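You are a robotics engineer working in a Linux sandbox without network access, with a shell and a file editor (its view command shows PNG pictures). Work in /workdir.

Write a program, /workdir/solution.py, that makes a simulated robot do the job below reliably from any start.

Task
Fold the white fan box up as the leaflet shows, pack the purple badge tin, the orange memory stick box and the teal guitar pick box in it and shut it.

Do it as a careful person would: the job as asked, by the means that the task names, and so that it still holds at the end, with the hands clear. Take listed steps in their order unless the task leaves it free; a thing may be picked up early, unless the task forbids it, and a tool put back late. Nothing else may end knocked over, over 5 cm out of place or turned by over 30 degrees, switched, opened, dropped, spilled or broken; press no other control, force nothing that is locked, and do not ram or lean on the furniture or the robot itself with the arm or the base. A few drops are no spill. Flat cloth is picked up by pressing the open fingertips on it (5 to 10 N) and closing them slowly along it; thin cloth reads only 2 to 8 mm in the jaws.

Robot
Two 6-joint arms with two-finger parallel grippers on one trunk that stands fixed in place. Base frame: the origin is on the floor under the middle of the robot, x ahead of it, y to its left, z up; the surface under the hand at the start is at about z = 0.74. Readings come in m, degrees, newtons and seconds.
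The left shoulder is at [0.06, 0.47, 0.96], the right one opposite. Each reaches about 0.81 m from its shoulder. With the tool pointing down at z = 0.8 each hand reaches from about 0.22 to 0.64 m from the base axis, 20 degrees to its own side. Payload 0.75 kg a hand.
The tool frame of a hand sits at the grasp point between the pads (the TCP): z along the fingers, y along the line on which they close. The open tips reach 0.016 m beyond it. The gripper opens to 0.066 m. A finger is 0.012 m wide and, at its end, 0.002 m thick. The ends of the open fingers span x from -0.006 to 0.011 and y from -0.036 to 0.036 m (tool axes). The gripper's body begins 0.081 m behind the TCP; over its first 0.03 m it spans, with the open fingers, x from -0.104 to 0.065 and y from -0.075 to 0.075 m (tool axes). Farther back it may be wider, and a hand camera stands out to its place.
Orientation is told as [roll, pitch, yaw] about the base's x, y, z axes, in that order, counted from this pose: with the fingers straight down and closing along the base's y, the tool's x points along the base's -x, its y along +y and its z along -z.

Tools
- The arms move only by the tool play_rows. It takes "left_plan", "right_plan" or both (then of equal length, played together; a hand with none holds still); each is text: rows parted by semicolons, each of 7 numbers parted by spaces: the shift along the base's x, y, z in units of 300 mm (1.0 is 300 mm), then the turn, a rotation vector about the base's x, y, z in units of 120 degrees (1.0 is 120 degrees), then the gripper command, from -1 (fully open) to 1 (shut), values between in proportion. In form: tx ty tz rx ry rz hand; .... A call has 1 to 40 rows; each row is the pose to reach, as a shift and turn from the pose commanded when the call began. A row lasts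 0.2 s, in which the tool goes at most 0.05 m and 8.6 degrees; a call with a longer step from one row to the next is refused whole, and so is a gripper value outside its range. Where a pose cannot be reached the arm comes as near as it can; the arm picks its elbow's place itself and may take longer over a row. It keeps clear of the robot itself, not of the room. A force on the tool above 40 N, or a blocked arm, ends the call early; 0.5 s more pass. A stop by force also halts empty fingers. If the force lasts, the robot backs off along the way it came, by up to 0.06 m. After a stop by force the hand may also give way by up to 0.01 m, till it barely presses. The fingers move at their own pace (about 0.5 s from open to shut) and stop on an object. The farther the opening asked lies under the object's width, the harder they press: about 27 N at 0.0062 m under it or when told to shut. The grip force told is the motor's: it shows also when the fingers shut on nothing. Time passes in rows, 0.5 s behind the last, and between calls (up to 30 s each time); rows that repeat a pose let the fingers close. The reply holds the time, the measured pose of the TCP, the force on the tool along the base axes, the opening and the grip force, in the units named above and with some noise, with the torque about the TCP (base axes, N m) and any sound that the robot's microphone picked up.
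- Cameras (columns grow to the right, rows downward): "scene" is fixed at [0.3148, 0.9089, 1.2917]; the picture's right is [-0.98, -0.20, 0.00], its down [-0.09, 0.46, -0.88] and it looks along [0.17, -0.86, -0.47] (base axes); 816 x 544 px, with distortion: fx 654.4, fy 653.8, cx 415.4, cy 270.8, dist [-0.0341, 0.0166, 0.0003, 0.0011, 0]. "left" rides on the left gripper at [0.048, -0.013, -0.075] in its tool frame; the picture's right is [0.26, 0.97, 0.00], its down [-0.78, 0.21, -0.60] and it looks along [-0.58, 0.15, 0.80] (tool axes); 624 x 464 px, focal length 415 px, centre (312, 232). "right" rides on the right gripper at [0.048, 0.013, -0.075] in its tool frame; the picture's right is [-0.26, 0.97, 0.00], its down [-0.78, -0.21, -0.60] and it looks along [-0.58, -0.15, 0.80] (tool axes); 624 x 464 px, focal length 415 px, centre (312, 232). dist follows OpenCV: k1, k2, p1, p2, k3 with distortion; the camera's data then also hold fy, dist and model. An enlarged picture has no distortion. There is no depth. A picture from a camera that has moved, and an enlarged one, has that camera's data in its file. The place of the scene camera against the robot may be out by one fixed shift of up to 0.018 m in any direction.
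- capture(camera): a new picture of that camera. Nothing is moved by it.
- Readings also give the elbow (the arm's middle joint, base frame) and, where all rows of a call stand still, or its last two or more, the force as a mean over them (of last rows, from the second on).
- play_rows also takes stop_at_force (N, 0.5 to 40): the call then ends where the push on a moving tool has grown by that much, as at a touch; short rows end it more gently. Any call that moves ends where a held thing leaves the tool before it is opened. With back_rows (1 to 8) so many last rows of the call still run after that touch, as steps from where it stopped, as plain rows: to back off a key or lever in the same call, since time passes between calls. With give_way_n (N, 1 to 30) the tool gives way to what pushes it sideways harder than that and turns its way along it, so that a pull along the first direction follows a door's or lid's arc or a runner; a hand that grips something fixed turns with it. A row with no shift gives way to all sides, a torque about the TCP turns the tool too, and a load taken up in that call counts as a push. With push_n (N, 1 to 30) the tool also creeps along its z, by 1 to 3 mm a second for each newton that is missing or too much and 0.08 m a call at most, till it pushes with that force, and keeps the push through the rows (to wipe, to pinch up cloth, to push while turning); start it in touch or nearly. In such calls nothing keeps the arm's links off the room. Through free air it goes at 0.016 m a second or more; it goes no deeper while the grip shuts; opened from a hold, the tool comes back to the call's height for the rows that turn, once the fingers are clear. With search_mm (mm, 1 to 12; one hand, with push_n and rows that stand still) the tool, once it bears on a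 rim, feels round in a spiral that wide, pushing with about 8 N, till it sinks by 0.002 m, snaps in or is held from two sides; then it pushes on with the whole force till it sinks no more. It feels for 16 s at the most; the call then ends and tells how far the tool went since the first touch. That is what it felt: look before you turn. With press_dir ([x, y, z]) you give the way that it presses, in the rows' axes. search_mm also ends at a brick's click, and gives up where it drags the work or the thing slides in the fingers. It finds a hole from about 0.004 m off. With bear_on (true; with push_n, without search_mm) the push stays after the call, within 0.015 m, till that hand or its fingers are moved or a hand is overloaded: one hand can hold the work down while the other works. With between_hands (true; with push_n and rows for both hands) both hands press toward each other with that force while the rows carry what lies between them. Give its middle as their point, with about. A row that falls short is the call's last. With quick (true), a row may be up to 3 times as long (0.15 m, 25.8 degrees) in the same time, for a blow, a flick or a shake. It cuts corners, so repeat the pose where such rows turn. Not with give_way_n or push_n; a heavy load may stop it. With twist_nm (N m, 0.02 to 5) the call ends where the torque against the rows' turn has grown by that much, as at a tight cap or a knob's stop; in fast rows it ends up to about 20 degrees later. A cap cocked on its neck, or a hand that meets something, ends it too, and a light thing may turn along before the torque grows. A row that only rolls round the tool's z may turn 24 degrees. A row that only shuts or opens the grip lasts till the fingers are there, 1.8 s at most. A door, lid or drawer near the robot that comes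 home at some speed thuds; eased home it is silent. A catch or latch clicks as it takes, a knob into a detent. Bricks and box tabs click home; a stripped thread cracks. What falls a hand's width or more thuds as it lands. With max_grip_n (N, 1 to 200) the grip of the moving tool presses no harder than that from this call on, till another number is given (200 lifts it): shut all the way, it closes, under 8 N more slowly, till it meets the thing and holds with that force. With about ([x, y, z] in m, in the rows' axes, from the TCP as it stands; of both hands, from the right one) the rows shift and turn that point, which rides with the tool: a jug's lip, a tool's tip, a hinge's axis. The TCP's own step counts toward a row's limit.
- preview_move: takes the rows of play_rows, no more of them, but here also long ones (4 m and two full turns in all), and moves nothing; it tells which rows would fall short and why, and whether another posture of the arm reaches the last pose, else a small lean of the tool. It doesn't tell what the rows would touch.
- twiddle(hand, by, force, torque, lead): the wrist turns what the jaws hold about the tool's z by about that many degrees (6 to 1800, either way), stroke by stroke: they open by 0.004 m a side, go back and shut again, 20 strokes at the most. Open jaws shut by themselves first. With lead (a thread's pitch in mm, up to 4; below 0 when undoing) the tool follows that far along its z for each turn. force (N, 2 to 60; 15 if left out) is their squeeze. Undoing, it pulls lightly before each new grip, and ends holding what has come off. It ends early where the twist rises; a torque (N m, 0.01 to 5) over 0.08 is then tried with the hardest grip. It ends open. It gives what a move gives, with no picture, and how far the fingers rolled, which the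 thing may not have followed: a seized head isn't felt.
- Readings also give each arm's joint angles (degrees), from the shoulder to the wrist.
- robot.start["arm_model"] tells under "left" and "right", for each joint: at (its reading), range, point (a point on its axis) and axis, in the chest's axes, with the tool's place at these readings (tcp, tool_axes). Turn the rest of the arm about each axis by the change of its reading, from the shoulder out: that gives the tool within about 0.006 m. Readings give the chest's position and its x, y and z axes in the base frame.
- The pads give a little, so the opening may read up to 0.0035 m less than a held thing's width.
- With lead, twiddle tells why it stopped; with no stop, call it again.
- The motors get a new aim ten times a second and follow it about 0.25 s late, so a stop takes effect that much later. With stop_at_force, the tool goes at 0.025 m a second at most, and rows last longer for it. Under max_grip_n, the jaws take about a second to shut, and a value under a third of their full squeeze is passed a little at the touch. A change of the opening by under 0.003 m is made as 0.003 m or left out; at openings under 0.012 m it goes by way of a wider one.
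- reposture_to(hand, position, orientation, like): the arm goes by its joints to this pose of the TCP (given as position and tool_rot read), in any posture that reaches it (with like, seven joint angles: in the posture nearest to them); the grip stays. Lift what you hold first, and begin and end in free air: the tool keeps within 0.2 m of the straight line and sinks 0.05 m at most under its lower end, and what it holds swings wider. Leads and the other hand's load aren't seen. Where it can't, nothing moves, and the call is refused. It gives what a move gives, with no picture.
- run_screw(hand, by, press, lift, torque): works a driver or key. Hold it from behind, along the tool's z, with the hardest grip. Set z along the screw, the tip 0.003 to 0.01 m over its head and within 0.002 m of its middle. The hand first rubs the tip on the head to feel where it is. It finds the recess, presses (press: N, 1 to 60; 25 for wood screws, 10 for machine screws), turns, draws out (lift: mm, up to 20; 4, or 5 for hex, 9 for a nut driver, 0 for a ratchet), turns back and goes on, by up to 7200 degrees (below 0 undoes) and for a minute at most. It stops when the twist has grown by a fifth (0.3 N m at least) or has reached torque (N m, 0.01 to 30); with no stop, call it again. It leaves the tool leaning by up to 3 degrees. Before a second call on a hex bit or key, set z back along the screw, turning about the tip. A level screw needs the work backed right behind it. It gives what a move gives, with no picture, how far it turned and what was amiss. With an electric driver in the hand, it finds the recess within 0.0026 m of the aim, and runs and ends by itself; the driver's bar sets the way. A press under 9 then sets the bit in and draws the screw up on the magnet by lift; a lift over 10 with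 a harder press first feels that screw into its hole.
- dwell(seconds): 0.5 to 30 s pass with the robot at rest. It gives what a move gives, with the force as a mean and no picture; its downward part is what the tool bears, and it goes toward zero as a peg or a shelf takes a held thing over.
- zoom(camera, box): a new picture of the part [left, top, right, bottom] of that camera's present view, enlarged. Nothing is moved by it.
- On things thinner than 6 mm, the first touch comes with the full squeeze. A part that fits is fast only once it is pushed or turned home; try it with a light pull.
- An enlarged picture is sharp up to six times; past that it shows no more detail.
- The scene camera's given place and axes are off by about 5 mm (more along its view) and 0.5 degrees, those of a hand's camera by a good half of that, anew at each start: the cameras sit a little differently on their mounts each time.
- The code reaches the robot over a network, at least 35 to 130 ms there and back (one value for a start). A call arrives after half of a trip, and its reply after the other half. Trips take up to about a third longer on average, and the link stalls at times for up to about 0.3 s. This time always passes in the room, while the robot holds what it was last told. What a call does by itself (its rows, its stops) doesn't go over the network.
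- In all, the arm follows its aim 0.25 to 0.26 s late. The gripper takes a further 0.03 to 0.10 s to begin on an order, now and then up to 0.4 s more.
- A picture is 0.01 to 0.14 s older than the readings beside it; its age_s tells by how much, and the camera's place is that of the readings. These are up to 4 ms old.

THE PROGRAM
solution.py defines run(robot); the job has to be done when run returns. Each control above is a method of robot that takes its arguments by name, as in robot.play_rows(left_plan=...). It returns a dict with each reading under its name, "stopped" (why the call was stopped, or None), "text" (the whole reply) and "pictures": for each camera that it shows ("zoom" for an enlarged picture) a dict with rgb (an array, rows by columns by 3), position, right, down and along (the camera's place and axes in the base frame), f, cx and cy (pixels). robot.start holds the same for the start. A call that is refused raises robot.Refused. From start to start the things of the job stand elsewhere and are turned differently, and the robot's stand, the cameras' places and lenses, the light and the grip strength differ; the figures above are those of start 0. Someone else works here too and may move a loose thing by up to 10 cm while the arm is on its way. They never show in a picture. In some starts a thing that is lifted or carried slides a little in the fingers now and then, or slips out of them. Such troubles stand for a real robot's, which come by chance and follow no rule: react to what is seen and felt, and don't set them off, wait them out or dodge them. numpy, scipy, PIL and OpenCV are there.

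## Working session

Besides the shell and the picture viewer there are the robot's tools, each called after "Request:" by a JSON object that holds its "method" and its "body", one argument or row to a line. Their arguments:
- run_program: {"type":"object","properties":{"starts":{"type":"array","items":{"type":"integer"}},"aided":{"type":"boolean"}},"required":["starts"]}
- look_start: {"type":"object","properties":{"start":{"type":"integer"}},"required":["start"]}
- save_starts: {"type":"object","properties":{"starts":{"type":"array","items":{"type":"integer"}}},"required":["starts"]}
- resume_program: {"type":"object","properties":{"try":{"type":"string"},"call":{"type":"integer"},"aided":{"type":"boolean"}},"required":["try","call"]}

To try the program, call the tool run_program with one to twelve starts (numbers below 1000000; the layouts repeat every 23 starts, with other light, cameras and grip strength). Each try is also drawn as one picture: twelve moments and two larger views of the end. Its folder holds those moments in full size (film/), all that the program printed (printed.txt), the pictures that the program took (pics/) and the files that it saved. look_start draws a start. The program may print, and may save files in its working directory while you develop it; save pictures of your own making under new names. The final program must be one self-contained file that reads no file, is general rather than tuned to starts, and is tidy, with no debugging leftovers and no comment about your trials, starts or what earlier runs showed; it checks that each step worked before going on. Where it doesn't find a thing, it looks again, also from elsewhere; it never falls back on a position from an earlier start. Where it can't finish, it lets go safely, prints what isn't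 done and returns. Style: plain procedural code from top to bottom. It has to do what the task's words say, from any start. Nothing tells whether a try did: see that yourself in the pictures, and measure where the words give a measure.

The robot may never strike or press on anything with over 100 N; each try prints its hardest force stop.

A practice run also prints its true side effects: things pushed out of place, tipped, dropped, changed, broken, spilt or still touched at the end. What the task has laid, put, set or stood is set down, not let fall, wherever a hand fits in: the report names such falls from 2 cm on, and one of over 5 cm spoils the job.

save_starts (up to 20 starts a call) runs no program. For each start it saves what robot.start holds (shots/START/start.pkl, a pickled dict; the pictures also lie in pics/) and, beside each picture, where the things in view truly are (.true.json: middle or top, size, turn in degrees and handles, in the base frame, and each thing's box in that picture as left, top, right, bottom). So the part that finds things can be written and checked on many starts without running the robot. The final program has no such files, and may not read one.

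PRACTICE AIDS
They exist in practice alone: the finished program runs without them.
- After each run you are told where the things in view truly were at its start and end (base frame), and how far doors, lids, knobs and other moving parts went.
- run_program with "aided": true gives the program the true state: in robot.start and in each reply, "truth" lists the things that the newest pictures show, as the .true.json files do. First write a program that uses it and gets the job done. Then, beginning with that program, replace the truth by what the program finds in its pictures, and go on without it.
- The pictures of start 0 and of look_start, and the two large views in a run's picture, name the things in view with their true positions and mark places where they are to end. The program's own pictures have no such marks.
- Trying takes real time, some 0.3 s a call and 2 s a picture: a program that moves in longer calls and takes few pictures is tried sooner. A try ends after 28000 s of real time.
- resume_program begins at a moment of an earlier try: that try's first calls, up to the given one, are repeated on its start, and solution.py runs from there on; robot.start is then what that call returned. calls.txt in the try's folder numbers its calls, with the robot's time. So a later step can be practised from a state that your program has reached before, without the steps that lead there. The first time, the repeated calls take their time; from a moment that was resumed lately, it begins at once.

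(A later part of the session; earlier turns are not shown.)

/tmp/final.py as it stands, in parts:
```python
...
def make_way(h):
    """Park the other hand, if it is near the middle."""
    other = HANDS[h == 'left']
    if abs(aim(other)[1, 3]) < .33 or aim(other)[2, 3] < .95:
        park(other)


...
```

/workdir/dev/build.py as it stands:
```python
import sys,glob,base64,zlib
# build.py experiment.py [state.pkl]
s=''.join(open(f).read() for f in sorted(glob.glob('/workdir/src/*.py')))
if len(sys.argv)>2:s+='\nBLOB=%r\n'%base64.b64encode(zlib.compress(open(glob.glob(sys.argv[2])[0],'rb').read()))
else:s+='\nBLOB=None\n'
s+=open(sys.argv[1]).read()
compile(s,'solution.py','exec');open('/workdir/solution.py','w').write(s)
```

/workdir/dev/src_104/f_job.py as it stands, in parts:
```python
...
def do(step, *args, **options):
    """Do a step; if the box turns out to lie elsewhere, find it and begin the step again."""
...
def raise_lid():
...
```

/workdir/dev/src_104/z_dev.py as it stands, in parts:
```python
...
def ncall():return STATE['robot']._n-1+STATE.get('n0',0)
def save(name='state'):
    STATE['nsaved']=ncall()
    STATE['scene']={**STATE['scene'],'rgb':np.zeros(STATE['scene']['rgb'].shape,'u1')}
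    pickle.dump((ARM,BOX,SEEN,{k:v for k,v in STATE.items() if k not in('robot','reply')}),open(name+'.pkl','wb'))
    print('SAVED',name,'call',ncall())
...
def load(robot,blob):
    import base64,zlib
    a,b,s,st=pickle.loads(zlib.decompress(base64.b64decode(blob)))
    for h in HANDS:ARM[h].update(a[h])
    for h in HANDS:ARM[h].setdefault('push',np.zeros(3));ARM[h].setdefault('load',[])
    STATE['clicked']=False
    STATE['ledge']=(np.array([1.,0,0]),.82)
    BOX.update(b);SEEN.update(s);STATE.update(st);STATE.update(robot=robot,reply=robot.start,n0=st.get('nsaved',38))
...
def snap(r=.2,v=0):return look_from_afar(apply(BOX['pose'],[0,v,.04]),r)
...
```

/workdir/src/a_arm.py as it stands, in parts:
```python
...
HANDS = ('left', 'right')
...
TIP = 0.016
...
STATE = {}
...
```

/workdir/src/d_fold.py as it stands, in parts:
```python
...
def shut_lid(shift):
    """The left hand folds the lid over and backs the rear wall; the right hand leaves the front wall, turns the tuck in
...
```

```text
truly, at the end (base frame, m): white fan box middle [0.39, 0.18, 0.741], turned -19.0 degrees; white fan box inside top [0.391, 0.181, 0.743], turned -19.0 degrees; white fan box left back ear middle [0.354, 0.262, 0.764], turned to 89.3 degrees (shut 90.0, open 0.0); white fan box left lid wing middle [0.314, 0.211, 0.77], turned to 89.8 degrees (shut 90.0, open 0.0); white fan box left side middle [0.308, 0.209, 0.764], turned to 89.1 degrees (shut 90.0, open 0.0); white fan box lid middle [0.392, 0.187, 0.787], turned to 92.7 degrees (shut 90.0, open 0.0); white fan box back wall middle [0.413, 0.246, 0.764], turned to 87.2 degrees (shut 90.0, open 0.0); white fan box right back ear middle [0.47, 0.222, 0.764], turned to 89.3 degrees (shut 90.0, open 0.0); white fan box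 left front ear middle [0.313, 0.137, 0.764], turned to 89.6 degrees (shut 90.0, open 0.0); white fan box wall top middle [0.368, 0.118, 0.787], turned to 87.8 degrees (shut 90.0, open 0.0); white fan box lid flap middle [0.371, 0.125, 0.769], turned to 85.3 degrees (shut 90.0, open 0.0); white fan box inner wall middle [0.369, 0.121, 0.765], turned to 92.8 degrees (shut 90.0, open 0.0); white fan box front wall middle [0.367, 0.114, 0.764], turned to 89.4 degrees (shut 90.0, open 0.0); white fan box right lid wing middle [0.468, 0.157, 0.77], turned to 91.7 degrees (shut 90.0, open 0.0); white fan box right side middle [0.472, 0.151, 0.764], turned to 89.1 degrees (shut 90.0, open 0.0)
truly, parts that move: white fan box inner wall turns from 90 (shut) to 0 (open) degrees: 0 at the start, -3.3 to 109.9 on the way, 92.8 at the end; white fan box wall top turns from 90 (shut) to 0 (open) degrees: -0 at the start, -0 to 93.3 on the way, 87.8 at the end; white fan box front wall turns from 90 (shut) to 0 (open) degrees: -0 at the start, -2.5 to 91 on the way, 89.4 at the end; white fan box right front ear turns from 90 (shut) to 0 (open) degrees: -0 at the start, -24.8 to 157.7 on the way, 89.6 at the end; white fan box left front ear turns from 90 (shut) to 0 (open) degrees: -0 at the start, -29.3 to 156.7 on the way, 89.6 at the end; white fan box right side turns from 90 (shut) to 0 (open) degrees: 0 at the start, 0 to 148.2 on the way, 89.1 at the end; white fan box left side turns from 90 (shut) to 0 (open) degrees: 0 at the start, 0 to 149.6 on the way, 89.1 at the end; white fan box back wall turns from 90 (shut) to 0 (open) degrees: -0 at the start, -1.2 to 90.6 on the way, 87.2 at the end
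The box is folded, packed and shut.

start 51: the program ran to its end; ended at 744 s after 464 calls; force stops 8, the hardest at 50 N; side effects: none; picture: runs/109_start51/film.png
truly, at the start (base frame, m): white fan box middle [0.364, 0.195, 0.741], turned -108.0 degrees; purple badge tin middle [0.443, -0.205, 0.758], turned 75.0 degrees; white fan box inside top [0.366, 0.194, 0.743], turned -108.0 degrees; orange memory stick box middle [0.382, -0.152, 0.757], turned 56.0 degrees; teal guitar pick box middle [0.306, -0.13, 0.757], turned 72.0 degrees; brown goods board middle [0.378, -0.161, 0.744], turned 63.0 degrees; white fan box right side middle [0.331, 0.091, 0.741], turned to 0.0 degrees (shut 90.0, open 0.0); white fan box right front ear middle [0.241, 0.12, 0.741], turned to -0.0 degrees (shut 90.0, open 0.0); white fan box front wall middle [0.277, 0.223, 0.741], turned to -0.0 degrees (shut 90.0, open 0.0); white fan box wall top middle [0.252, 0.231, 0.741], turned to -0.0 degrees (shut 90.0, open 0.0); white fan box right back ear middle [0.418, 0.063, 0.741], turned to 0.0 degrees (shut 90.0, open 0.0); white fan box back wall middle [0.452, 0.167, 0.741], turned to -0.0 degrees (shut 90.0, open 0.0); white fan box inner wall middle [0.228, 0.238, 0.741], turned to 0.0 degrees (shut 90.0, open 0.0); white fan box right lid wing middle [0.507, 0.045, 0.741], turned to 0.0 degrees (shut 90.0, open 0.0); white fan box left side middle [0.398, 0.299, 0.741], turned to 0.0 degrees (shut 90.0, open 0.0); yellow kids t-shirt middle [0.633, -0.286, 0.772], its own corners (two of the hem, then the upper outer ends) [[0.554, -0.29, 0.741], [0.626, -0.282, 0.741], [0.682, -0.384, 0.741], [0.578, -0.209, 0.741]], the middle of its top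 edge [0.717, -0.308, 0.745], 20% lying open
truly, at the end (base frame, m): white fan box middle [0.411, 0.407, 0.742], turned 169.0 degrees; purple badge tin middle [0.443, -0.205, 0.758], turned 75.0 degrees; white fan box inside top [0.411, 0.405, 0.743], turned 169.0 degrees; orange memory stick box middle [0.382, -0.152, 0.757], turned 56.0 degrees; teal guitar pick box middle [0.306, -0.13, 0.757], turned 72.0 degrees; white fan box right back ear middle [0.335, 0.351, 0.767], turned to 82.5 degrees (shut 90.0, open 0.0); white fan box right side middle [0.323, 0.424, 0.764], turned to 81.9 degrees (shut 90.0, open 0.0); white fan box inner wall middle [0.428, 0.49, 0.803], turned to 44.9 degrees (shut 90.0, open 0.0); white fan box right front ear middle [0.364, 0.486, 0.768], turned to 83.9 degrees (shut 90.0, open 0.0); white fan box back wall middle [0.394, 0.316, 0.742], turned to -0.0 degrees (shut 90.0, open 0.0); white fan box left back ear middle [0.467, 0.326, 0.771], turned to 82.5 degrees (shut 90.0, open 0.0); white fan box right lid wing middle [0.28, 0.248, 0.742], turned to 0.0 degrees (shut 90.0, open 0.0); white fan box wall top middle [0.43, 0.502, 0.781], turned to 25.9 degrees (shut 90.0, open 0.0); white fan box lid middle [0.377, 0.232, 0.742], turned to 0.0 degrees (shut 90.0, open 0.0); white fan box front wall middle [0.427, 0.488, 0.76], turned to 53.0 degrees (shut 90.0, open 0.0); white fan box left side middle [0.503, 0.389, 0.763], turned to 71.7 degrees (shut 90.0, open 0.0)
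truly, parts that move: white fan box right side turns from 90 (shut) to 0 (open) degrees: 0 at the start, 0 to 148.1 on the way, 81.9 at the end; white fan box right front ear turns from 90 (shut) to 0 (open) degrees: -0 at the start, -26.7 to 157.4 on the way, 83.9 at the end; white fan box front wall turns from 90 (shut) to 0 (open) degrees: -0 at the start, -0.1 to 95.1 on the way, 53 at the end; white fan box wall top turns from 90 (shut) to 0 (open) degrees: -0 at the start, -0 to 56.1 on the way, 25.9 at the end; white fan box right back ear turns from 90 (shut) to 0 (open) degrees: 0 at the start, -27 to 155.3 on the way, 82.5 at the end; white fan box back wall turns from 90 (shut) to 0 (open) degrees: -0 at the start, -1.3 to 0.1 on the way, -0 at the end; white fan box inner wall turns from 90 (shut) to 0 (open) degrees: 0 at the start, 0 to 82.8 on the way, 44.9 at the end; white fan box right lid wing turns from 90 (shut) to 0 (open) degrees: 0 at the start, 0 to 0 on the way, 0 at the end
Stopped: the front wall does not stay rolled. Not done: fold front, pack goods, fold wings, fold tuck, shut.

start 52: the program ran to its end; ended at 1197 s after 725 calls; force stops 0; side effects: none; picture: runs/109_start52/film.png
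truly, at the start (base frame, m): white fan box middle [0.448, 0.164, 0.741], turned -35.0 degrees; purple badge tin middle [0.392, -0.211, 0.758], turned -60.0 degrees; white fan box inside top [0.449, 0.166, 0.743], turned -35.0 degrees; orange memory stick box middle [0.472, -0.206, 0.757], turned -79.0 degrees; teal guitar pick box middle [0.542, -0.168, 0.757], turned -63.0 degrees; brown goods board middle [0.469, -0.197, 0.744], turned -72.0 degrees; white fan box inner wall middle [0.366, 0.047, 0.741], turned to 0.0 degrees (shut 90.0, open 0.0); white fan box left front ear middle [0.304, 0.149, 0.741], turned to -0.0 degrees (shut 90.0, open 0.0); white fan box wall top middle [0.381, 0.068, 0.741], turned to -0.0 degrees (shut 90.0, open 0.0); white fan box right front ear middle [0.484, 0.025, 0.741], turned to -0.0 degrees (shut 90.0, open 0.0); white fan box front wall middle [0.395, 0.089, 0.741], turned to -0.0 degrees (shut 90.0, open 0.0); white fan box left side middle [0.358, 0.227, 0.741], turned to 0.0 degrees (shut 90.0, open 0.0); white fan box left back ear middle [0.41, 0.301, 0.741], turned to 0.0 degrees (shut 90.0, open 0.0); white fan box right side middle [0.537, 0.102, 0.741], turned to 0.0 degrees (shut 90.0, open 0.0); white fan box back wall middle [0.5, 0.24, 0.741], turned to -0.0 degrees (shut 90.0, open 0.0)
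truly, at the end (base frame, m): white fan box middle [0.374, 0.162, 0.741], turned -17.0 degrees; white fan box left back ear middle [0.335, 0.243, 0.764], turned to 89.4 degrees (shut 90.0, open 0.0); white fan box left lid wing middle [0.296, 0.19, 0.771], turned to 88.2 degrees (shut 90.0, open 0.0); white fan box back wall middle [0.395, 0.229, 0.764], turned to 87.1 degrees (shut 90.0, open 0.0); white fan box left side middle [0.291, 0.188, 0.764], turned to 89.0 degrees (shut 90.0, open 0.0); white fan box lid middle [0.376, 0.169, 0.787], turned to 92.0 degrees (shut 90.0, open 0.0); white fan box wall top middle [0.354, 0.099, 0.787], turned to 82.0 degrees (shut 90.0, open 0.0); white fan box left front ear middle [0.299, 0.116, 0.765], turned to 89.6 degrees (shut 90.0, open 0.0); white fan box lid flap middle [0.357, 0.107, 0.77], turned to 87.4 degrees (shut 90.0, open 0.0); white fan box inner wall middle [0.355, 0.103, 0.765], turned to 97.0 degrees (shut 90.0, open 0.0); white fan box right lid wing middle [0.453, 0.142, 0.771], turned to 91.4 degrees (shut 90.0, open 0.0); white fan box front wall middle [0.353, 0.096, 0.764], turned to 89.4 degrees (shut 90.0, open 0.0); white fan box right side middle [0.457, 0.136, 0.764], turned to 89.0 degrees (shut 90.0, open 0.0)
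truly, parts that move: white fan box inner wall turns from 90 (shut) to 0 (open) degrees: 0 at the start, 0 to 122 on the way, 97 at the end; white fan box left front ear turns from 90 (shut) to 0 (open) degrees: -0 at the start, -24.4 to 157.7 on the way, 89.6 at the end; white fan box wall top turns from 90 (shut) to 0 (open) degrees: -0 at the start, -0 to 85.2 on the way, 82 at the end; white fan box right front ear turns from 90 (shut) to 0 (open) degrees: -0 at the start, -25.9 to 158.7 on the way, 89.6 at the end; white fan box front wall turns from 90 (shut) to 0 (open) degrees: -0 at the start, -0.1 to 90.9 on the way, 89.4 at the end; white fan box left side turns from 90 (shut) to 0 (open) degrees: 0 at the start, 0 to 148.1 on the way, 89 at the end; white fan box left back ear turns from 90 (shut) to 0 (open) degrees: 0 at the start, -24.6 to 155.2 on the way, 89.4 at the end; white fan box right side turns from 90 (shut) to 0 (open) degrees: 0 at the start, 0 to 148.6 on the way, 89 at the end
The box is folded, packed and shut.

start 53: the program ran to its end; ended at 1268 s after 752 calls; force stops 3, the hardest at 51 N; side effects: none; picture: runs/109_start53/film.png
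truly, at the start (base frame, m): white fan box middle [0.492, 0.216, 0.741], turned 8.0 degrees; purple badge tin middle [0.543, -0.205, 0.758], turned 97.0 degrees; white fan box inside top [0.492, 0.218, 0.743], turned 8.0 degrees; orange memory stick box middle [0.467, -0.178, 0.757], turned 78.0 degrees; teal guitar pick box middle [0.388, -0.186, 0.757], turned 94.0 degrees; brown goods board middle [0.466, -0.188, 0.744], turned 85.0 degrees; white fan box left front ear middle [0.398, 0.107, 0.741], turned to -0.0 degrees (shut 90.0, open 0.0); white fan box left side middle [0.384, 0.2, 0.741], turned to 0.0 degrees (shut 90.0, open 0.0); white fan box inner wall middle [0.513, 0.074, 0.741], turned to 0.0 degrees (shut 90.0, open 0.0); white fan box left back ear middle [0.371, 0.29, 0.741], turned to 0.0 degrees (shut 90.0, open 0.0); white fan box wall top middle [0.509, 0.099, 0.741], turned to -0.0 degrees (shut 90.0, open 0.0); white fan box front wall middle [0.505, 0.125, 0.741], turned to -0.0 degrees (shut 90.0, open 0.0); white fan box left lid wing middle [0.368, 0.381, 0.741], turned to 0.0 degrees (shut 90.0, open 0.0); white fan box back wall middle [0.479, 0.307, 0.741], turned to -0.0 degrees (shut 90.0, open 0.0)
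truly, at the end (base frame, m): white fan box middle [0.385, 0.178, 0.741], turned -18.0 degrees; white fan box left back ear middle [0.347, 0.26, 0.764], turned to 89.4 degrees (shut 90.0, open 0.0); white fan box left lid wing middle [0.307, 0.208, 0.77], turned to 87.9 degrees (shut 90.0, open 0.0); white fan box left side middle [0.302, 0.205, 0.764], turned to 89.1 degrees (shut 90.0, open 0.0); white fan box lid middle [0.387, 0.185, 0.787], turned to 92.2 degrees (shut 90.0, open 0.0); white fan box back wall middle [0.407, 0.245, 0.764], turned to 87.1 degrees (shut 90.0, open 0.0); white fan box right back ear middle [0.464, 0.221, 0.764], turned to 89.3 degrees (shut 90.0, open 0.0); white fan box wall top middle [0.364, 0.115, 0.787], turned to 81.9 degrees (shut 90.0, open 0.0); white fan box lid flap middle [0.367, 0.123, 0.77], turned to 87.2 degrees (shut 90.0, open 0.0); white fan box inner wall middle [0.365, 0.119, 0.765], turned to 97.1 degrees (shut 90.0, open 0.0); white fan box front wall middle [0.363, 0.112, 0.764], turned to 89.4 degrees (shut 90.0, open 0.0); white fan box right lid wing middle [0.463, 0.157, 0.77], turned to 92.9 degrees (shut 90.0, open 0.0); white fan box right side middle [0.467, 0.151, 0.764], turned to 89.1 degrees (shut 90.0, open 0.0)
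truly, parts that move: white fan box left front ear turns from 90 (shut) to 0 (open) degrees: -0 at the start, -26.8 to 154.6 on the way, 89.6 at the end; white fan box left side turns from 90 (shut) to 0 (open) degrees: 0 at the start, 0 to 148.8 on the way, 89.1 at the end; white fan box inner wall turns from 90 (shut) to 0 (open) degrees: 0 at the start, 0 to 121.9 on the way, 97.1 at the end; white fan box left back ear turns from 90 (shut) to 0 (open) degrees: 0 at the start, -27 to 154.4 on the way, 89.4 at the end; white fan box wall top turns from 90 (shut) to 0 (open) degrees: -0 at the start, -0 to 84.8 on the way, 81.9 at the end; white fan box front wall turns from 90 (shut) to 0 (open) degrees: -0 at the start, -0.1 to 91.3 on the way, 89.4 at the end; white fan box left lid wing turns from 90 (shut) to 0 (open) degrees: 0 at the start, 0 to 165.3 on the way, 87.9 at the end; white fan box back wall turns from 90 (shut) to 0 (open) degrees: -0 at the start, -1.4 to 90.6 on the way, 87.1 at the end
The box is folded, packed and shut.
```

```bash
cd /workdir && for s in 42 47; do echo == $s; sed -n '/== fold_tuck/,$p' runs/109_start$s/log.txt | grep -v "^ *File\|^    \|SAVED [ts][9X]" | cut -c1-130 | head -30; done; grep -h "SAVED t8" runs/109_start4[2357]/log.txt
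```

```text
== 42
== fold_tuck t1099
SAVED t8 call 668
r0.79/2 steady rm13 z48.3 sh[2 -0] t1112 | tip [-24 -66 46] err [0 2 1] F [2 11 6] gap 8/4N
r0.95/1 lifted rm21 gap 35 t1123 | tip [43 82 184] err [0 2 1] F [-5 3 3] gap 2/33N
  mt 0.68/0 0.68/0 0.14/109 sv 0.74 [110.] B=25
  lk 170 first -14 last 170 B=27 Lid=2
SAVED sL call 684
lid rm17 side 1 t1147 | tip [-20 37 83] err [2 9 0] F [7 5 -3] gap 62/0N
off t1150 | tip [-24 -80 30] err [0 -3 -6] F [-2 -13 3] gap 0/26N
lid -2.0 t1151 | tip [-23 24 71] err [-0 2 -2] F [-2 1 5] gap 62/1N
at tuck t1154 | tip [-25 -78 99] err [-0 -2 -4] F [-1 -10 0] gap 0/26N
turned t1156 | tip [-24 -51 80] err [1 0 -2] F [-2 -13 2] gap 0/26N
in t1162 | tip [-25 -56 57] err [-0 3 2] F [2 1 -5] gap 0/25N
-7.6 t1162 | tip [-23 13 63] err [-0 -3 5] F [-1 6 15] gap 62/1N
in t1171 | tip [-26 -54 58] err [-1 4 2] F [2 -2 -6] gap 0/26N
-8.0 t1171 | tip [-24 12 64] err [-1 -4 5] F [-5 9 17] gap 62/0N
in t1180 | tip [-25 -52 62] err [-1 6 6] F [1 -4 -5] gap 0/26N
-8.0 t1180 | tip [-23 12 66] err [-1 -4 7] F [-6 14 20] gap 61/0N
  mt 0.45/13 0.13/17 0.63/31 0.42/37 0.64/31  lk 113 first -10 last 113 B=50 Lid=41 tk=40
r0.74/2 steady rm10 z47.7 sh[2 -0] t1226 | tip [-23 -68 45] err [1 0 0] F [-0 -1 8] gap 10/2N
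SAVED sL call 717
lid rm25 side 1 t1235 | tip [-21 31 82] err [2 2 -1] F [5 0 -4] gap 62/0N
off t1238 | tip [-25 -78 31] err [-0 -1 -5] F [-2 -8 2] gap 0/25N
lid -2.0 t1239 | tip [-23 23 70] err [-1 1 -2] F [-0 2 4] gap 62/0N
at tuck t1242 | tip [-24 -80 107] err [-0 -1 -5] F [-3 -8 2] gap 0/26N
turned t1244 | tip [-25 -51 79] err [-1 0 -4] F [-1 -11 2] gap 0/26N
in t1253 | tip [-26 -55 58] err [-2 4 2] F [2 -0 -3] gap 0/26N
-5.4 t1253 | tip [-23 13 60] err [-0 -3 1] F [-3 5 10] gap 62/0N
out t1255 | tip [-26 9 57] err [-3 -7 -2] F [-2 2 5] gap 62/0N
down t1257 | tip [-25 14 48] err [-3 -1 -3] F [-6 1 5] gap 62/0N
== 47
== fold_tuck t983
SAVED t8 call 618
r0.81/1 steady rm13 z47.6 sh[-0 -1] t996 | tip [-27 -69 45] err [-1 0 0] F [0 1 10] gap 9/4N
r0.95/1 lifted rm20 gap 41 t1006 | tip [42 85 184] err [-0 4 1] F [-8 6 4] gap 2/34N
  mt 0.79/1 sv 0.84 [168.] B=26
  lk 214 first -58 last 214 B=21 Lid=11
SAVED sL call 634
lid rm17 side 1 t1027 | tip [-21 37 81] err [1 8 -1] F [5 5 -3] gap 62/0N
off t1030 | tip [-28 -79 33] err [-1 -2 -3] F [-2 -9 3] gap 0/26N
lid -2.0 t1031 | tip [-23 23 71] err [-1 2 -2] F [-3 -0 5] gap 62/1N
at tuck t1034 | tip [-27 -78 100] err [-0 -2 -4] F [-1 -9 2] gap 0/26N
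turned t1036 | tip [-26 -52 80] err [1 -1 -2] F [-2 -14 3] gap 0/26N
in t1043 | tip [-27 -58 56] err [-0 2 1] F [2 1 -1] gap 0/26N
-7.6 t1043 | tip [-23 14 62] err [-0 -2 3] F [-4 5 15] gap 62/1N
in t1052 | tip [-28 -56 57] err [-1 3 2] F [2 1 -6] gap 0/26N
-8.0 t1052 | tip [-25 10 64] err [-2 -6 5] F [-5 10 16] gap 62/0N
in t1060 | tip [-27 -55 61] err [-1 5 6] F [2 -7 -5] gap 0/26N
-8.0 t1060 | tip [-25 10 66] err [-2 -6 7] F [-7 15 18] gap 62/0N
  mt 0.32/8 0.33/28 0.80/37 0.06/110 0.82/33  lk 86 first 2 last 86 B=53 Lid=41 tk=40
r0.69/2 steady rm9 z45.8 sh[2 -0] t1103 | tip [-24 -69 43] err [0 -1 -1] F [1 3 11] gap 8/3N
SAVED sL call 668
lid rm25 side 1 t1112 | tip [-23 30 82] err [-0 2 -1] F [6 0 -3] gap 62/0N
off t1115 | tip [-24 -79 33] err [-0 -2 -3] F [-0 -8 2] gap 0/24N
lid -2.0 t1116 | tip [-24 24 71] err [-1 3 -2] F [0 1 5] gap 62/0N
at tuck t1119 | tip [-24 -80 108] err [1 -2 -4] F [-2 -9 2] gap 0/25N
turned t1121 | tip [-25 -51 80] err [-0 -0 -2] F [-1 -11 1] gap 0/25N
in t1130 | tip [-25 -56 57] err [-1 2 2] F [1 2 -5] gap 0/25N
-6.6 t1130 | tip [-23 13 60] err [-1 -3 2] F [-6 5 11] gap 62/0N
out t1132 | tip [-26 8 57] err [-4 -8 -1] F [-2 1 5] gap 62/1N
down t1134 | tip [-25 12 49] err [-2 -2 -2] F [-7 -0 5] gap 62/2N
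SAVED t8 call 668
SAVED t8 call 724
SAVED t8 call 645
SAVED t8 call 618
```

```bash
cd /workdir && sed -n 1,48p src/b_card.py | cut -c1-150; for s in 43 45 46 48 49 50 52 53; do echo == $s $(sed -n '/== fold_tuck/,$p' runs/109_start$s/log.txt | grep "^-[0-9]\|^pressed" | sed 's/.*tip \[[-0-9]* \([-0-9]* [-0-9]*\)\].*/\1;/' | tr '\n' ' ') $(grep "sv.*wL\|sv.*wR" runs/109_start$s/log.txt | sed 's/.*\] //' | tr '\n' ' '); done
```

```text
# ---------------------------------------------------------------- the box as a model
# Box frame: origin on the table under the middle of the floor panel, u to the box's right,
# v towards the lid, z up. Outlines are those of the flat blank, in mm.
THICK = 0.003


def make_panels():
    """name: (parent, hinge point, hinge axis, outline, indices of the outline's creased sides)"""
    def both(points):
        return points + [(-u, v) for u, v in points[::-1]]
    panels = {
        'floor': (None, (0, 0), (1, 0), both([(86.5, -69), (86.5, 69)]), (0, 1, 2, 3)),
        'front': ('floor', (0, -69), (-1, 0), both([(86.9, -114), (86.9, -69)]), (1, 3)),
        'top': ('front', (0, -114), (-1, 0), both([(83.9, -121), (83.9, -114)]), (1, 3)),
        'inner': ('top', (0, -121), (-1, 0), both([(81, -164.3), (83.9, -121)]), (1,)),
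        'back': ('floor', (0, 69), (1, 0), both([(86.9, 69), (86.9, 114.2)]), (1, 3)),
        'lid': ('back', (0, 114.2), (1, 0), both([(82.8, 114.2), (82.8, 242.3)]), (0, 1, 2, 3)),
        'tuck': ('lid', (0, 242.3), (1, 0), both([(77.4, 242.3), (65.7, 278.7)]), (3,))}
    side = [(86.5, -66.4), (131.7, -66.4), (131.7, 66.4), (86.5, 66.4)]
    front_ear = [(89.5, -124.6), (119.8, -124.6), (129.8, -104.2), (129.8, -65.8), (89.5, -65.8)]
    back_ear = [(89.5, 118.1), (119.8, 118.1), (129.8, 98), (129.8, 65.8), (89.5, 65.8)]
    tab = [(30, -164.3), (32, -167.3), (63, -167.3), (65, -164.3)]
    wing = [(82.8, 119.9), (91.8, 122.4), (103.8, 133.2), (119.2, 159.7), (119.2, 221), (82.8, 235.1)]
    for name, s in (('L', -1), ('R', 1)):
        panels['side' + name] = ('floor', (s * 86.5, 0), (0, -s), [(s * u, v) for u, v in side], (0, 2, 3))
        panels['front_ear' + name] = ('side' + name, (0, -65.8), (-1, 0), [(s * u, v) for u, v in front_ear], (3,))
        panels['back_ear' + name] = ('side' + name, (0, 65.8), (1, 0), [(s * u, v) for u, v in back_ear], (3,))
        panels['wing' + name] = ('lid', (s * 82.3, 0), (0, -s), [(s * u, v) for u, v in wing], (5,))
        panels['tab' + name] = ('inner', (0, -164.3), (-1, 0), [(s * u, v) for u, v in tab], (3,))
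    return panels


PANELS = make_panels()


def panel_poses(angles):
    """Pose of every panel (flat coordinates to box frame) for these crease angles."""
    out = {}
    for name, (parent, point, axis, _, _) in PANELS.items():
        p = np.r_[np.array(point) / 1000, THICK / 2]
        R = rot(np.r_[axis, 0], angles.get(name, 0.0))
        out[name] = (out[parent] if parent else np.eye(4)) @ pose(p - R @ p, R)
    return out


def prism(outline):
    """Half-spaces (n, c) with n.x <= c of a panel: its cut sides, then its upper and lower face."""
    a = np.array(outline, float) / 1000
== 43 14 61; -39 45; wL=28 wL=86 wL=96 wR=30 wR=85 wR=92
== 45 13 62; 10 64; 9 67; 14 60; 14 60; -37 49; wL=28 wL=77 wL=90 wR=30 wR=84 wR=92
== 46 14 62; 10 64; 10 66; 13 61; -39 49; wL=28 wL=85 wL=93 wR=29 wR=84 wR=95
== 48 15 59; -39 50; wL=29 wL=87 wL=93 wR=28 wR=86 wR=93
== 49 16 60; -39 49; wL=27 wL=84 wL=95 wR=28 wR=86 wR=93
== 50 16 60; -39 49; wL=27 wL=75 wL=90 wR=27 wR=78 wR=92
== 52 13 61; -39 49; wL=28 wL=72 wL=88 wR=28 wR=79 wR=91
== 53 13 60; -39 50; wL=31 wL=87 wR=30 wR=86 wR=93
```

```bash
cd /workdir && cat > dev/m2.py <<'E'
_say=say
def say(tag='',h=None,off=(0,0,TIP)):
    _say(tag,h,off)
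    if tag in('in','turned'):
        v=snap(.12,-.03);cv2.imwrite('snap_%d.png'%ncall(),v['rgb'][...,::-1])
def main(robot):
    STATE['tail']=34
    shut_lid(STATE['shift'])
E
python3 dev/build.py dev/m2.py runs/109_start47/sL.pkl; python3 - <<'E'
import pickle
print(pickle.load(open('/workdir/runs/109_start47/sL.pkl','rb'))[3]['nsaved'],pickle.load(open('/workdir/runs/109_start46/sL.pkl','rb'))[3]['nsaved'])
E
cat > dev/m2.py <<'E'
_say=say
def say(tag='',h=None,off=(0,0,TIP)):
    _say(tag,h,off)
    if tag in('in','turned'):
        v=snap(.12,-.03);cv2.imwrite('snap_%d.png'%ncall(),v['rgb'][...,::-1])
def main(robot):
    STATE['tail']=34
    make_way('right');shift=do(steady);raise_lid();STATE['shift']=shift;save('sL')
    shut_lid(shift)
E
python3 dev/build.py dev/m2.py runs/109_start47/t8.pkl
```

```text
693 665
```

Request:
{"method": "resume_program", "body": {
  "try": "109_start47",
  "call": 618,
  "aided": true
}}

```text
start 47: the program ran to its end; ended at 1045 s after 29 calls; force stops 2, the hardest at 43 N; side effects: none; picture: runs/110_start47/film.png
truly, at the start (base frame, m): white fan box middle [0.438, 0.235, 0.741], turned -79.0 degrees; purple badge tin middle [0.374, -0.086, 0.758], turned -118.0 degrees; white fan box inside top [0.439, 0.235, 0.743], turned -79.0 degrees; orange memory stick box middle [0.422, -0.151, 0.757], turned -137.0 degrees; teal guitar pick box middle [0.491, -0.189, 0.757], turned -121.0 degrees; brown goods board middle [0.428, -0.143, 0.744], turned -130.0 degrees; white fan box right front ear middle [0.365, 0.11, 0.741], turned to -0.0 degrees (shut 90.0, open 0.0); white fan box wall top middle [0.322, 0.213, 0.741], turned to -0.0 degrees (shut 90.0, open 0.0); white fan box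 inner wall middle [0.297, 0.208, 0.741], turned to 0.0 degrees (shut 90.0, open 0.0); white fan box front wall middle [0.347, 0.218, 0.741], turned to -0.0 degrees (shut 90.0, open 0.0); white fan box right side middle [0.458, 0.128, 0.741], turned to 0.0 degrees (shut 90.0, open 0.0); white fan box left front ear middle [0.325, 0.325, 0.741], turned to -0.0 degrees (shut 90.0, open 0.0); yellow kids t-shirt middle [0.683, -0.236, 0.772], its own corners (two of the hem, then the upper outer ends) [[0.604, -0.24, 0.741], [0.676, -0.232, 0.741], [0.732, -0.334, 0.741], [0.628, -0.159, 0.741]], the middle of its top edge [0.767, -0.258, 0.745], 20% lying open; white fan box left side middle [0.417, 0.342, 0.741], turned to 0.0 degrees (shut 90.0, open 0.0); white fan box right back ear middle [0.548, 0.145, 0.741], turned to 0.0 degrees (shut 90.0, open 0.0); white fan box back wall middle [0.528, 0.252, 0.741], turned to -0.0 degrees (shut 90.0, open 0.0)
truly, at the end (base frame, m): white fan box middle [0.381, 0.174, 0.741], turned -19.0 degrees; purple badge tin middle [0.35, 0.169, 0.752], turned -103.0 degrees; orange memory stick box middle [0.391, 0.211, 0.751], turned -21.0 degrees; teal guitar pick box middle [0.402, 0.151, 0.751], turned -112.0 degrees; white fan box wall top middle [0.359, 0.112, 0.787], turned to 82.4 degrees (shut 90.0, open 0.0); white fan box lid flap middle [0.362, 0.119, 0.771], turned to 87.6 degrees (shut 90.0, open 0.0); white fan box front wall middle [0.358, 0.108, 0.764], turned to 89.4 degrees (shut 90.0, open 0.0); white fan box inner wall middle [0.36, 0.115, 0.765], turned to 96.6 degrees (shut 90.0, open 0.0); white fan box left front ear middle [0.304, 0.131, 0.765], turned to 89.6 degrees (shut 90.0, open 0.0); white fan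 box lid middle [0.383, 0.181, 0.788], turned to 91.8 degrees (shut 90.0, open 0.0); white fan box back wall middle [0.404, 0.24, 0.764], turned to 87.1 degrees (shut 90.0, open 0.0); white fan box left back ear middle [0.345, 0.256, 0.764], turned to 89.3 degrees (shut 90.0, open 0.0); white fan box right back ear middle [0.461, 0.216, 0.764], turned to 89.3 degrees (shut 90.0, open 0.0); white fan box left lid wing middle [0.304, 0.205, 0.771], turned to 87.7 degrees (shut 90.0, open 0.0); white fan box left side middle [0.299, 0.203, 0.764], turned to 89.0 degrees (shut 90.0, open 0.0); white fan box right lid wing middle [0.459, 0.151, 0.771], turned to 91.8 degrees (shut 90.0, open 0.0)
truly, parts that move: white fan box right front ear turns from 90 (shut) to 0 (open) degrees: -0 at the start, -28.4 to 158 on the way, 89.6 at the end; white fan box wall top turns from 90 (shut) to 0 (open) degrees: -0 at the start, -0 to 84.9 on the way, 82.4 at the end; white fan box inner wall turns from 90 (shut) to 0 (open) degrees: 0 at the start, 0 to 121.5 on the way, 96.6 at the end; white fan box front wall turns from 90 (shut) to 0 (open) degrees: -0 at the start, -0.1 to 91.2 on the way, 89.4 at the end; white fan box right side turns from 90 (shut) to 0 (open) degrees: 0 at the start, 0 to 149.6 on the way, 88.9 at the end; white fan box left front ear turns from 90 (shut) to 0 (open) degrees: -0 at the start, -25.2 to 155 on the way, 89.6 at the end; white fan box left side turns from 90 (shut) to 0 (open) degrees: 0 at the start, 0 to 148.3 on the way, 89 at the end; white fan box right back ear turns from 90 (shut) to 0 (open) degrees: 0 at the start, -28.5 to 154.5 on the way, 89.3 at the end
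r0.83/2 steady rm13 z47.4 sh[1 -2] t995 @[-1 -3] | tip [-25 -69 45] err [1 1 0] F [1 -3 15] gap 9/4N
r1.00/0 lifted rm20 gap 41 t1005 Lid=15 tk=53 @[-1 -3] | tip [41 85 184] err [-1 4 1] F [-9 5 3] gap 2/33N
  mt 0.78/1 sv 0.73 [150.] B=26 |pe 2 2 -0.2 TRUE T=82(88) I=97(93)
  lk 230 first -56 last 230 B=27 Lid=2 |pe 2 2 -0.2 TRUE T=82(88) I=97(93)
SAVED sL call 634
lid rm16 side 1 t1026 B=91 Lid=45 @[-2 -2] | tip [-21 35 82] err [1 7 -1] F [5 4 -3] gap 62/0N
off t1029 B=91 Lid=45 @[-2 -5] | tip [-27 -80 33] err [-1 -2 -3] F [-1 -9 1] gap 0/26N
lid -2.0 t1030 B=91 Lid=61 @[-3 -6] | tip [-24 24 71] err [-2 2 -2] F [-3 0 5] gap 62/1N
at tuck t1032 B=91 Lid=62 @[-3 -6] | tip [-27 -79 99] err [-1 -2 -4] F [-1 -9 1] gap 0/25N
turned t1035 B=84 Lid=72 tk=94 @[-3 -5] | tip [-25 -53 81] err [1 -1 -1] F [-2 -14 2] gap 0/26N
in t1039 B=86 Lid=82 tk=100 @[-3 -3] | tip [-26 -57 59] err [0 3 4] F [2 5 1] gap 0/25N
-2.0 t1039 B=86 Lid=82 tk=100 @[-3 -3] | tip [-23 17 60] err [-1 0 1] F [-2 5 4] gap 62/0N
out t1041 B=86 Lid=83 tk=92 @[-6 -15] | tip [-27 6 59] err [-5 -11 1] F [-2 1 2] gap 62/0N
down t1043 B=87 Lid=92 tk=88 @[-5 -14] | tip [-24 12 50] err [-1 -2 -1] F [-2 -1 5] gap 62/0N
```

```bash
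cd /workdir && sed -n '635,668p' runs/109_start47/calls.txt | cut -c1-60 | awk '{printf "%s | ", substr($0,1,48)} END{print ""}' | cut -c1-1500; cat > dev/m2.py <<'E'
def main(robot):
    STATE['tail']=34
    STATE['reply']=robot.dwell(seconds=.5)
    say('now','left',(0,-.031,TIP));say('now','right')
    v=snap(.12,-.0);cv2.imwrite('snap.png',v['rgb'][...,::-1])
    for h in HANDS:cv2.imwrite('snap_%s.png'%h,robot.capture(camera=h)['pictures'][h]['rgb'][...,::-1])
E
python3 dev/build.py dev/m2.py runs/109_start47/t8.pkl
```

```text
635 1019.4 s play_rows | 636 1026.8 s play_rows | 637 1030.0 s play_rows | 638 1031.3 s play_rows | 639 1033.7 s play_rows | 640 1035.9 s play_rows | 641 1037.3 s play_rows | 642 1039.9 s play_rows | 643 1041.1 s play_rows | 644 1042.2 s play_rows | 645 1043.4 s play_rows | 646 1045.4 s play_rows | 647 1046.8 s play_rows | 648 1049.4 s play_rows | 649 1050.5 s play_rows | 650 1051.7 s play_rows | 651 1053.7 s play_rows | 652 1055.1 s play_rows | 653 1057.7 s play_rows | 654 1058.8 s play_rows | 655 1060.0 s play_rows | 656 1062.0 s play_rows | 657 1064.4 s play_rows | 658 1069.0 s play_rows | 659 1074.8 s play_rows | 660 1079.2 s play_rows | 661 1079.3 s capture | 662 1079.4 s zoom | 663 1092.2 s play_rows | 664 1098.5 s play_rows | 665 1098.5 s capture | 666 1099.8 s play_rows | 667 1101.8 s play_rows | 668 1103.1 s play_rows | 
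```

Request:
{"method": "resume_program", "body": {
  "try": "109_start47",
  "call": 645,
  "aided": true
}}

```text
start 47: the program ran to its end; ended at 1045 s after 4 calls; force stops 0; side effects: fan box lid is still touched; fan box flap is still touched; picture: runs/111_start47/film.png
truly, at the start (base frame, m): white fan box middle [0.438, 0.235, 0.741], turned -79.0 degrees; purple badge tin middle [0.374, -0.086, 0.758], turned -118.0 degrees; white fan box inside top [0.439, 0.235, 0.743], turned -79.0 degrees; orange memory stick box middle [0.422, -0.151, 0.757], turned -137.0 degrees; teal guitar pick box middle [0.491, -0.189, 0.757], turned -121.0 degrees; brown goods board middle [0.428, -0.143, 0.744], turned -130.0 degrees; white fan box right front ear middle [0.365, 0.11, 0.741], turned to -0.0 degrees (shut 90.0, open 0.0); white fan box wall top middle [0.322, 0.213, 0.741], turned to -0.0 degrees (shut 90.0, open 0.0); white fan box inner wall middle [0.297, 0.208, 0.741], turned to 0.0 degrees (shut 90.0, open 0.0); white fan box front wall middle [0.347, 0.218, 0.741], turned to -0.0 degrees (shut 90.0, open 0.0); white fan box right side middle [0.458, 0.128, 0.741], turned to 0.0 degrees (shut 90.0, open 0.0); white fan box left front ear middle [0.325, 0.325, 0.741], turned to -0.0 degrees (shut 90.0, open 0.0); yellow kids t-shirt middle [0.683, -0.236, 0.772], its own corners (two of the hem, then the upper outer ends) [[0.604, -0.24, 0.741], [0.676, -0.232, 0.741], [0.732, -0.334, 0.741], [0.628, -0.159, 0.741]], the middle of its top edge [0.767, -0.258, 0.745], 20% lying open; white fan box left side middle [0.417, 0.342, 0.741], turned to 0.0 degrees (shut 90.0, open 0.0); white fan box right back ear middle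 [0.548, 0.145, 0.741], turned to 0.0 degrees (shut 90.0, open 0.0); white fan box back wall middle [0.528, 0.252, 0.741], turned to -0.0 degrees (shut 90.0, open 0.0)
truly, at the end (base frame, m): white fan box middle [0.385, 0.176, 0.741], turned -19.0 degrees; purple badge tin middle [0.354, 0.172, 0.752], turned -102.0 degrees; white fan box lid flap middle [0.369, 0.129, 0.803], turned to 122.0 degrees (shut 90.0, open 0.0); white fan box wall top middle [0.364, 0.114, 0.787], turned to 82.4 degrees (shut 90.0, open 0.0); white fan box back wall middle [0.407, 0.242, 0.764], turned to 90.5 degrees (shut 90.0, open 0.0); white fan box inner wall middle [0.365, 0.117, 0.765], turned to 96.7 degrees (shut 90.0, open 0.0); white fan box front wall middle [0.363, 0.111, 0.764], turned to 89.4 degrees (shut 90.0, open 0.0); white fan box lid middle [0.387, 0.183, 0.803], turned to 74.1 degrees (shut 90.0, open 0.0); white fan box left back ear middle [0.347, 0.258, 0.764], turned to 90.0 degrees (shut 90.0, open 0.0); white fan box left front ear middle [0.308, 0.132, 0.765], turned to 89.6 degrees (shut 90.0, open 0.0); white fan box left lid wing middle [0.306, 0.202, 0.788], turned to 87.7 degrees (shut 90.0, open 0.0); white fan box left side middle [0.302, 0.204, 0.764], turned to 88.8 degrees (shut 90.0, open 0.0); white fan box right side middle [0.467, 0.149, 0.764], turned to 88.8 degrees (shut 90.0, open 0.0); brown goods board middle [0.428, -0.143, 0.744], turned -130.0 degrees
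truly, parts that move: white fan box right front ear turns from 90 (shut) to 0 (open) degrees: -0 at the start, -0 to -0 on the way, -0 at the end; white fan box wall top turns from 90 (shut) to 0 (open) degrees: -0 at the start, -0 to 82.4 on the way, 82.4 at the end; white fan box inner wall turns from 90 (shut) to 0 (open) degrees: 0 at the start, 0 to 96.7 on the way, 96.7 at the end; white fan box front wall turns from 90 (shut) to 0 (open) degrees: -0 at the start, -0 to 89.8 on the way, 89.4 at the end; white fan box right side turns from 90 (shut) to 0 (open) degrees: 0 at the start, 0 to 89 on the way, 88.8 at the end; white fan box left front ear turns from 90 (shut) to 0 (open) degrees: -0 at the start, -0 to 89.6 on the way, 89.6 at the end; white fan box left side turns from 90 (shut) to 0 (open) degrees: 0 at the start, 0 to 90.4 on the way, 88.8 at the end; white fan box right back ear turns from 90 (shut) to 0 (open) degrees: 0 at the start, 0 to 90.1 on the way, 90 at the end
now t1044 B=90 Lid=74 tk=122 @[-1 -10] | tip [-22 14 62] err [51 -125 -108] F [-3 5 13] gap 62/1N
now t1044 B=90 Lid=74 tk=122 @[-1 -10] | tip [-26 -58 56] err [-147 467 -359] F [1 2 -0] gap 0/26N
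```

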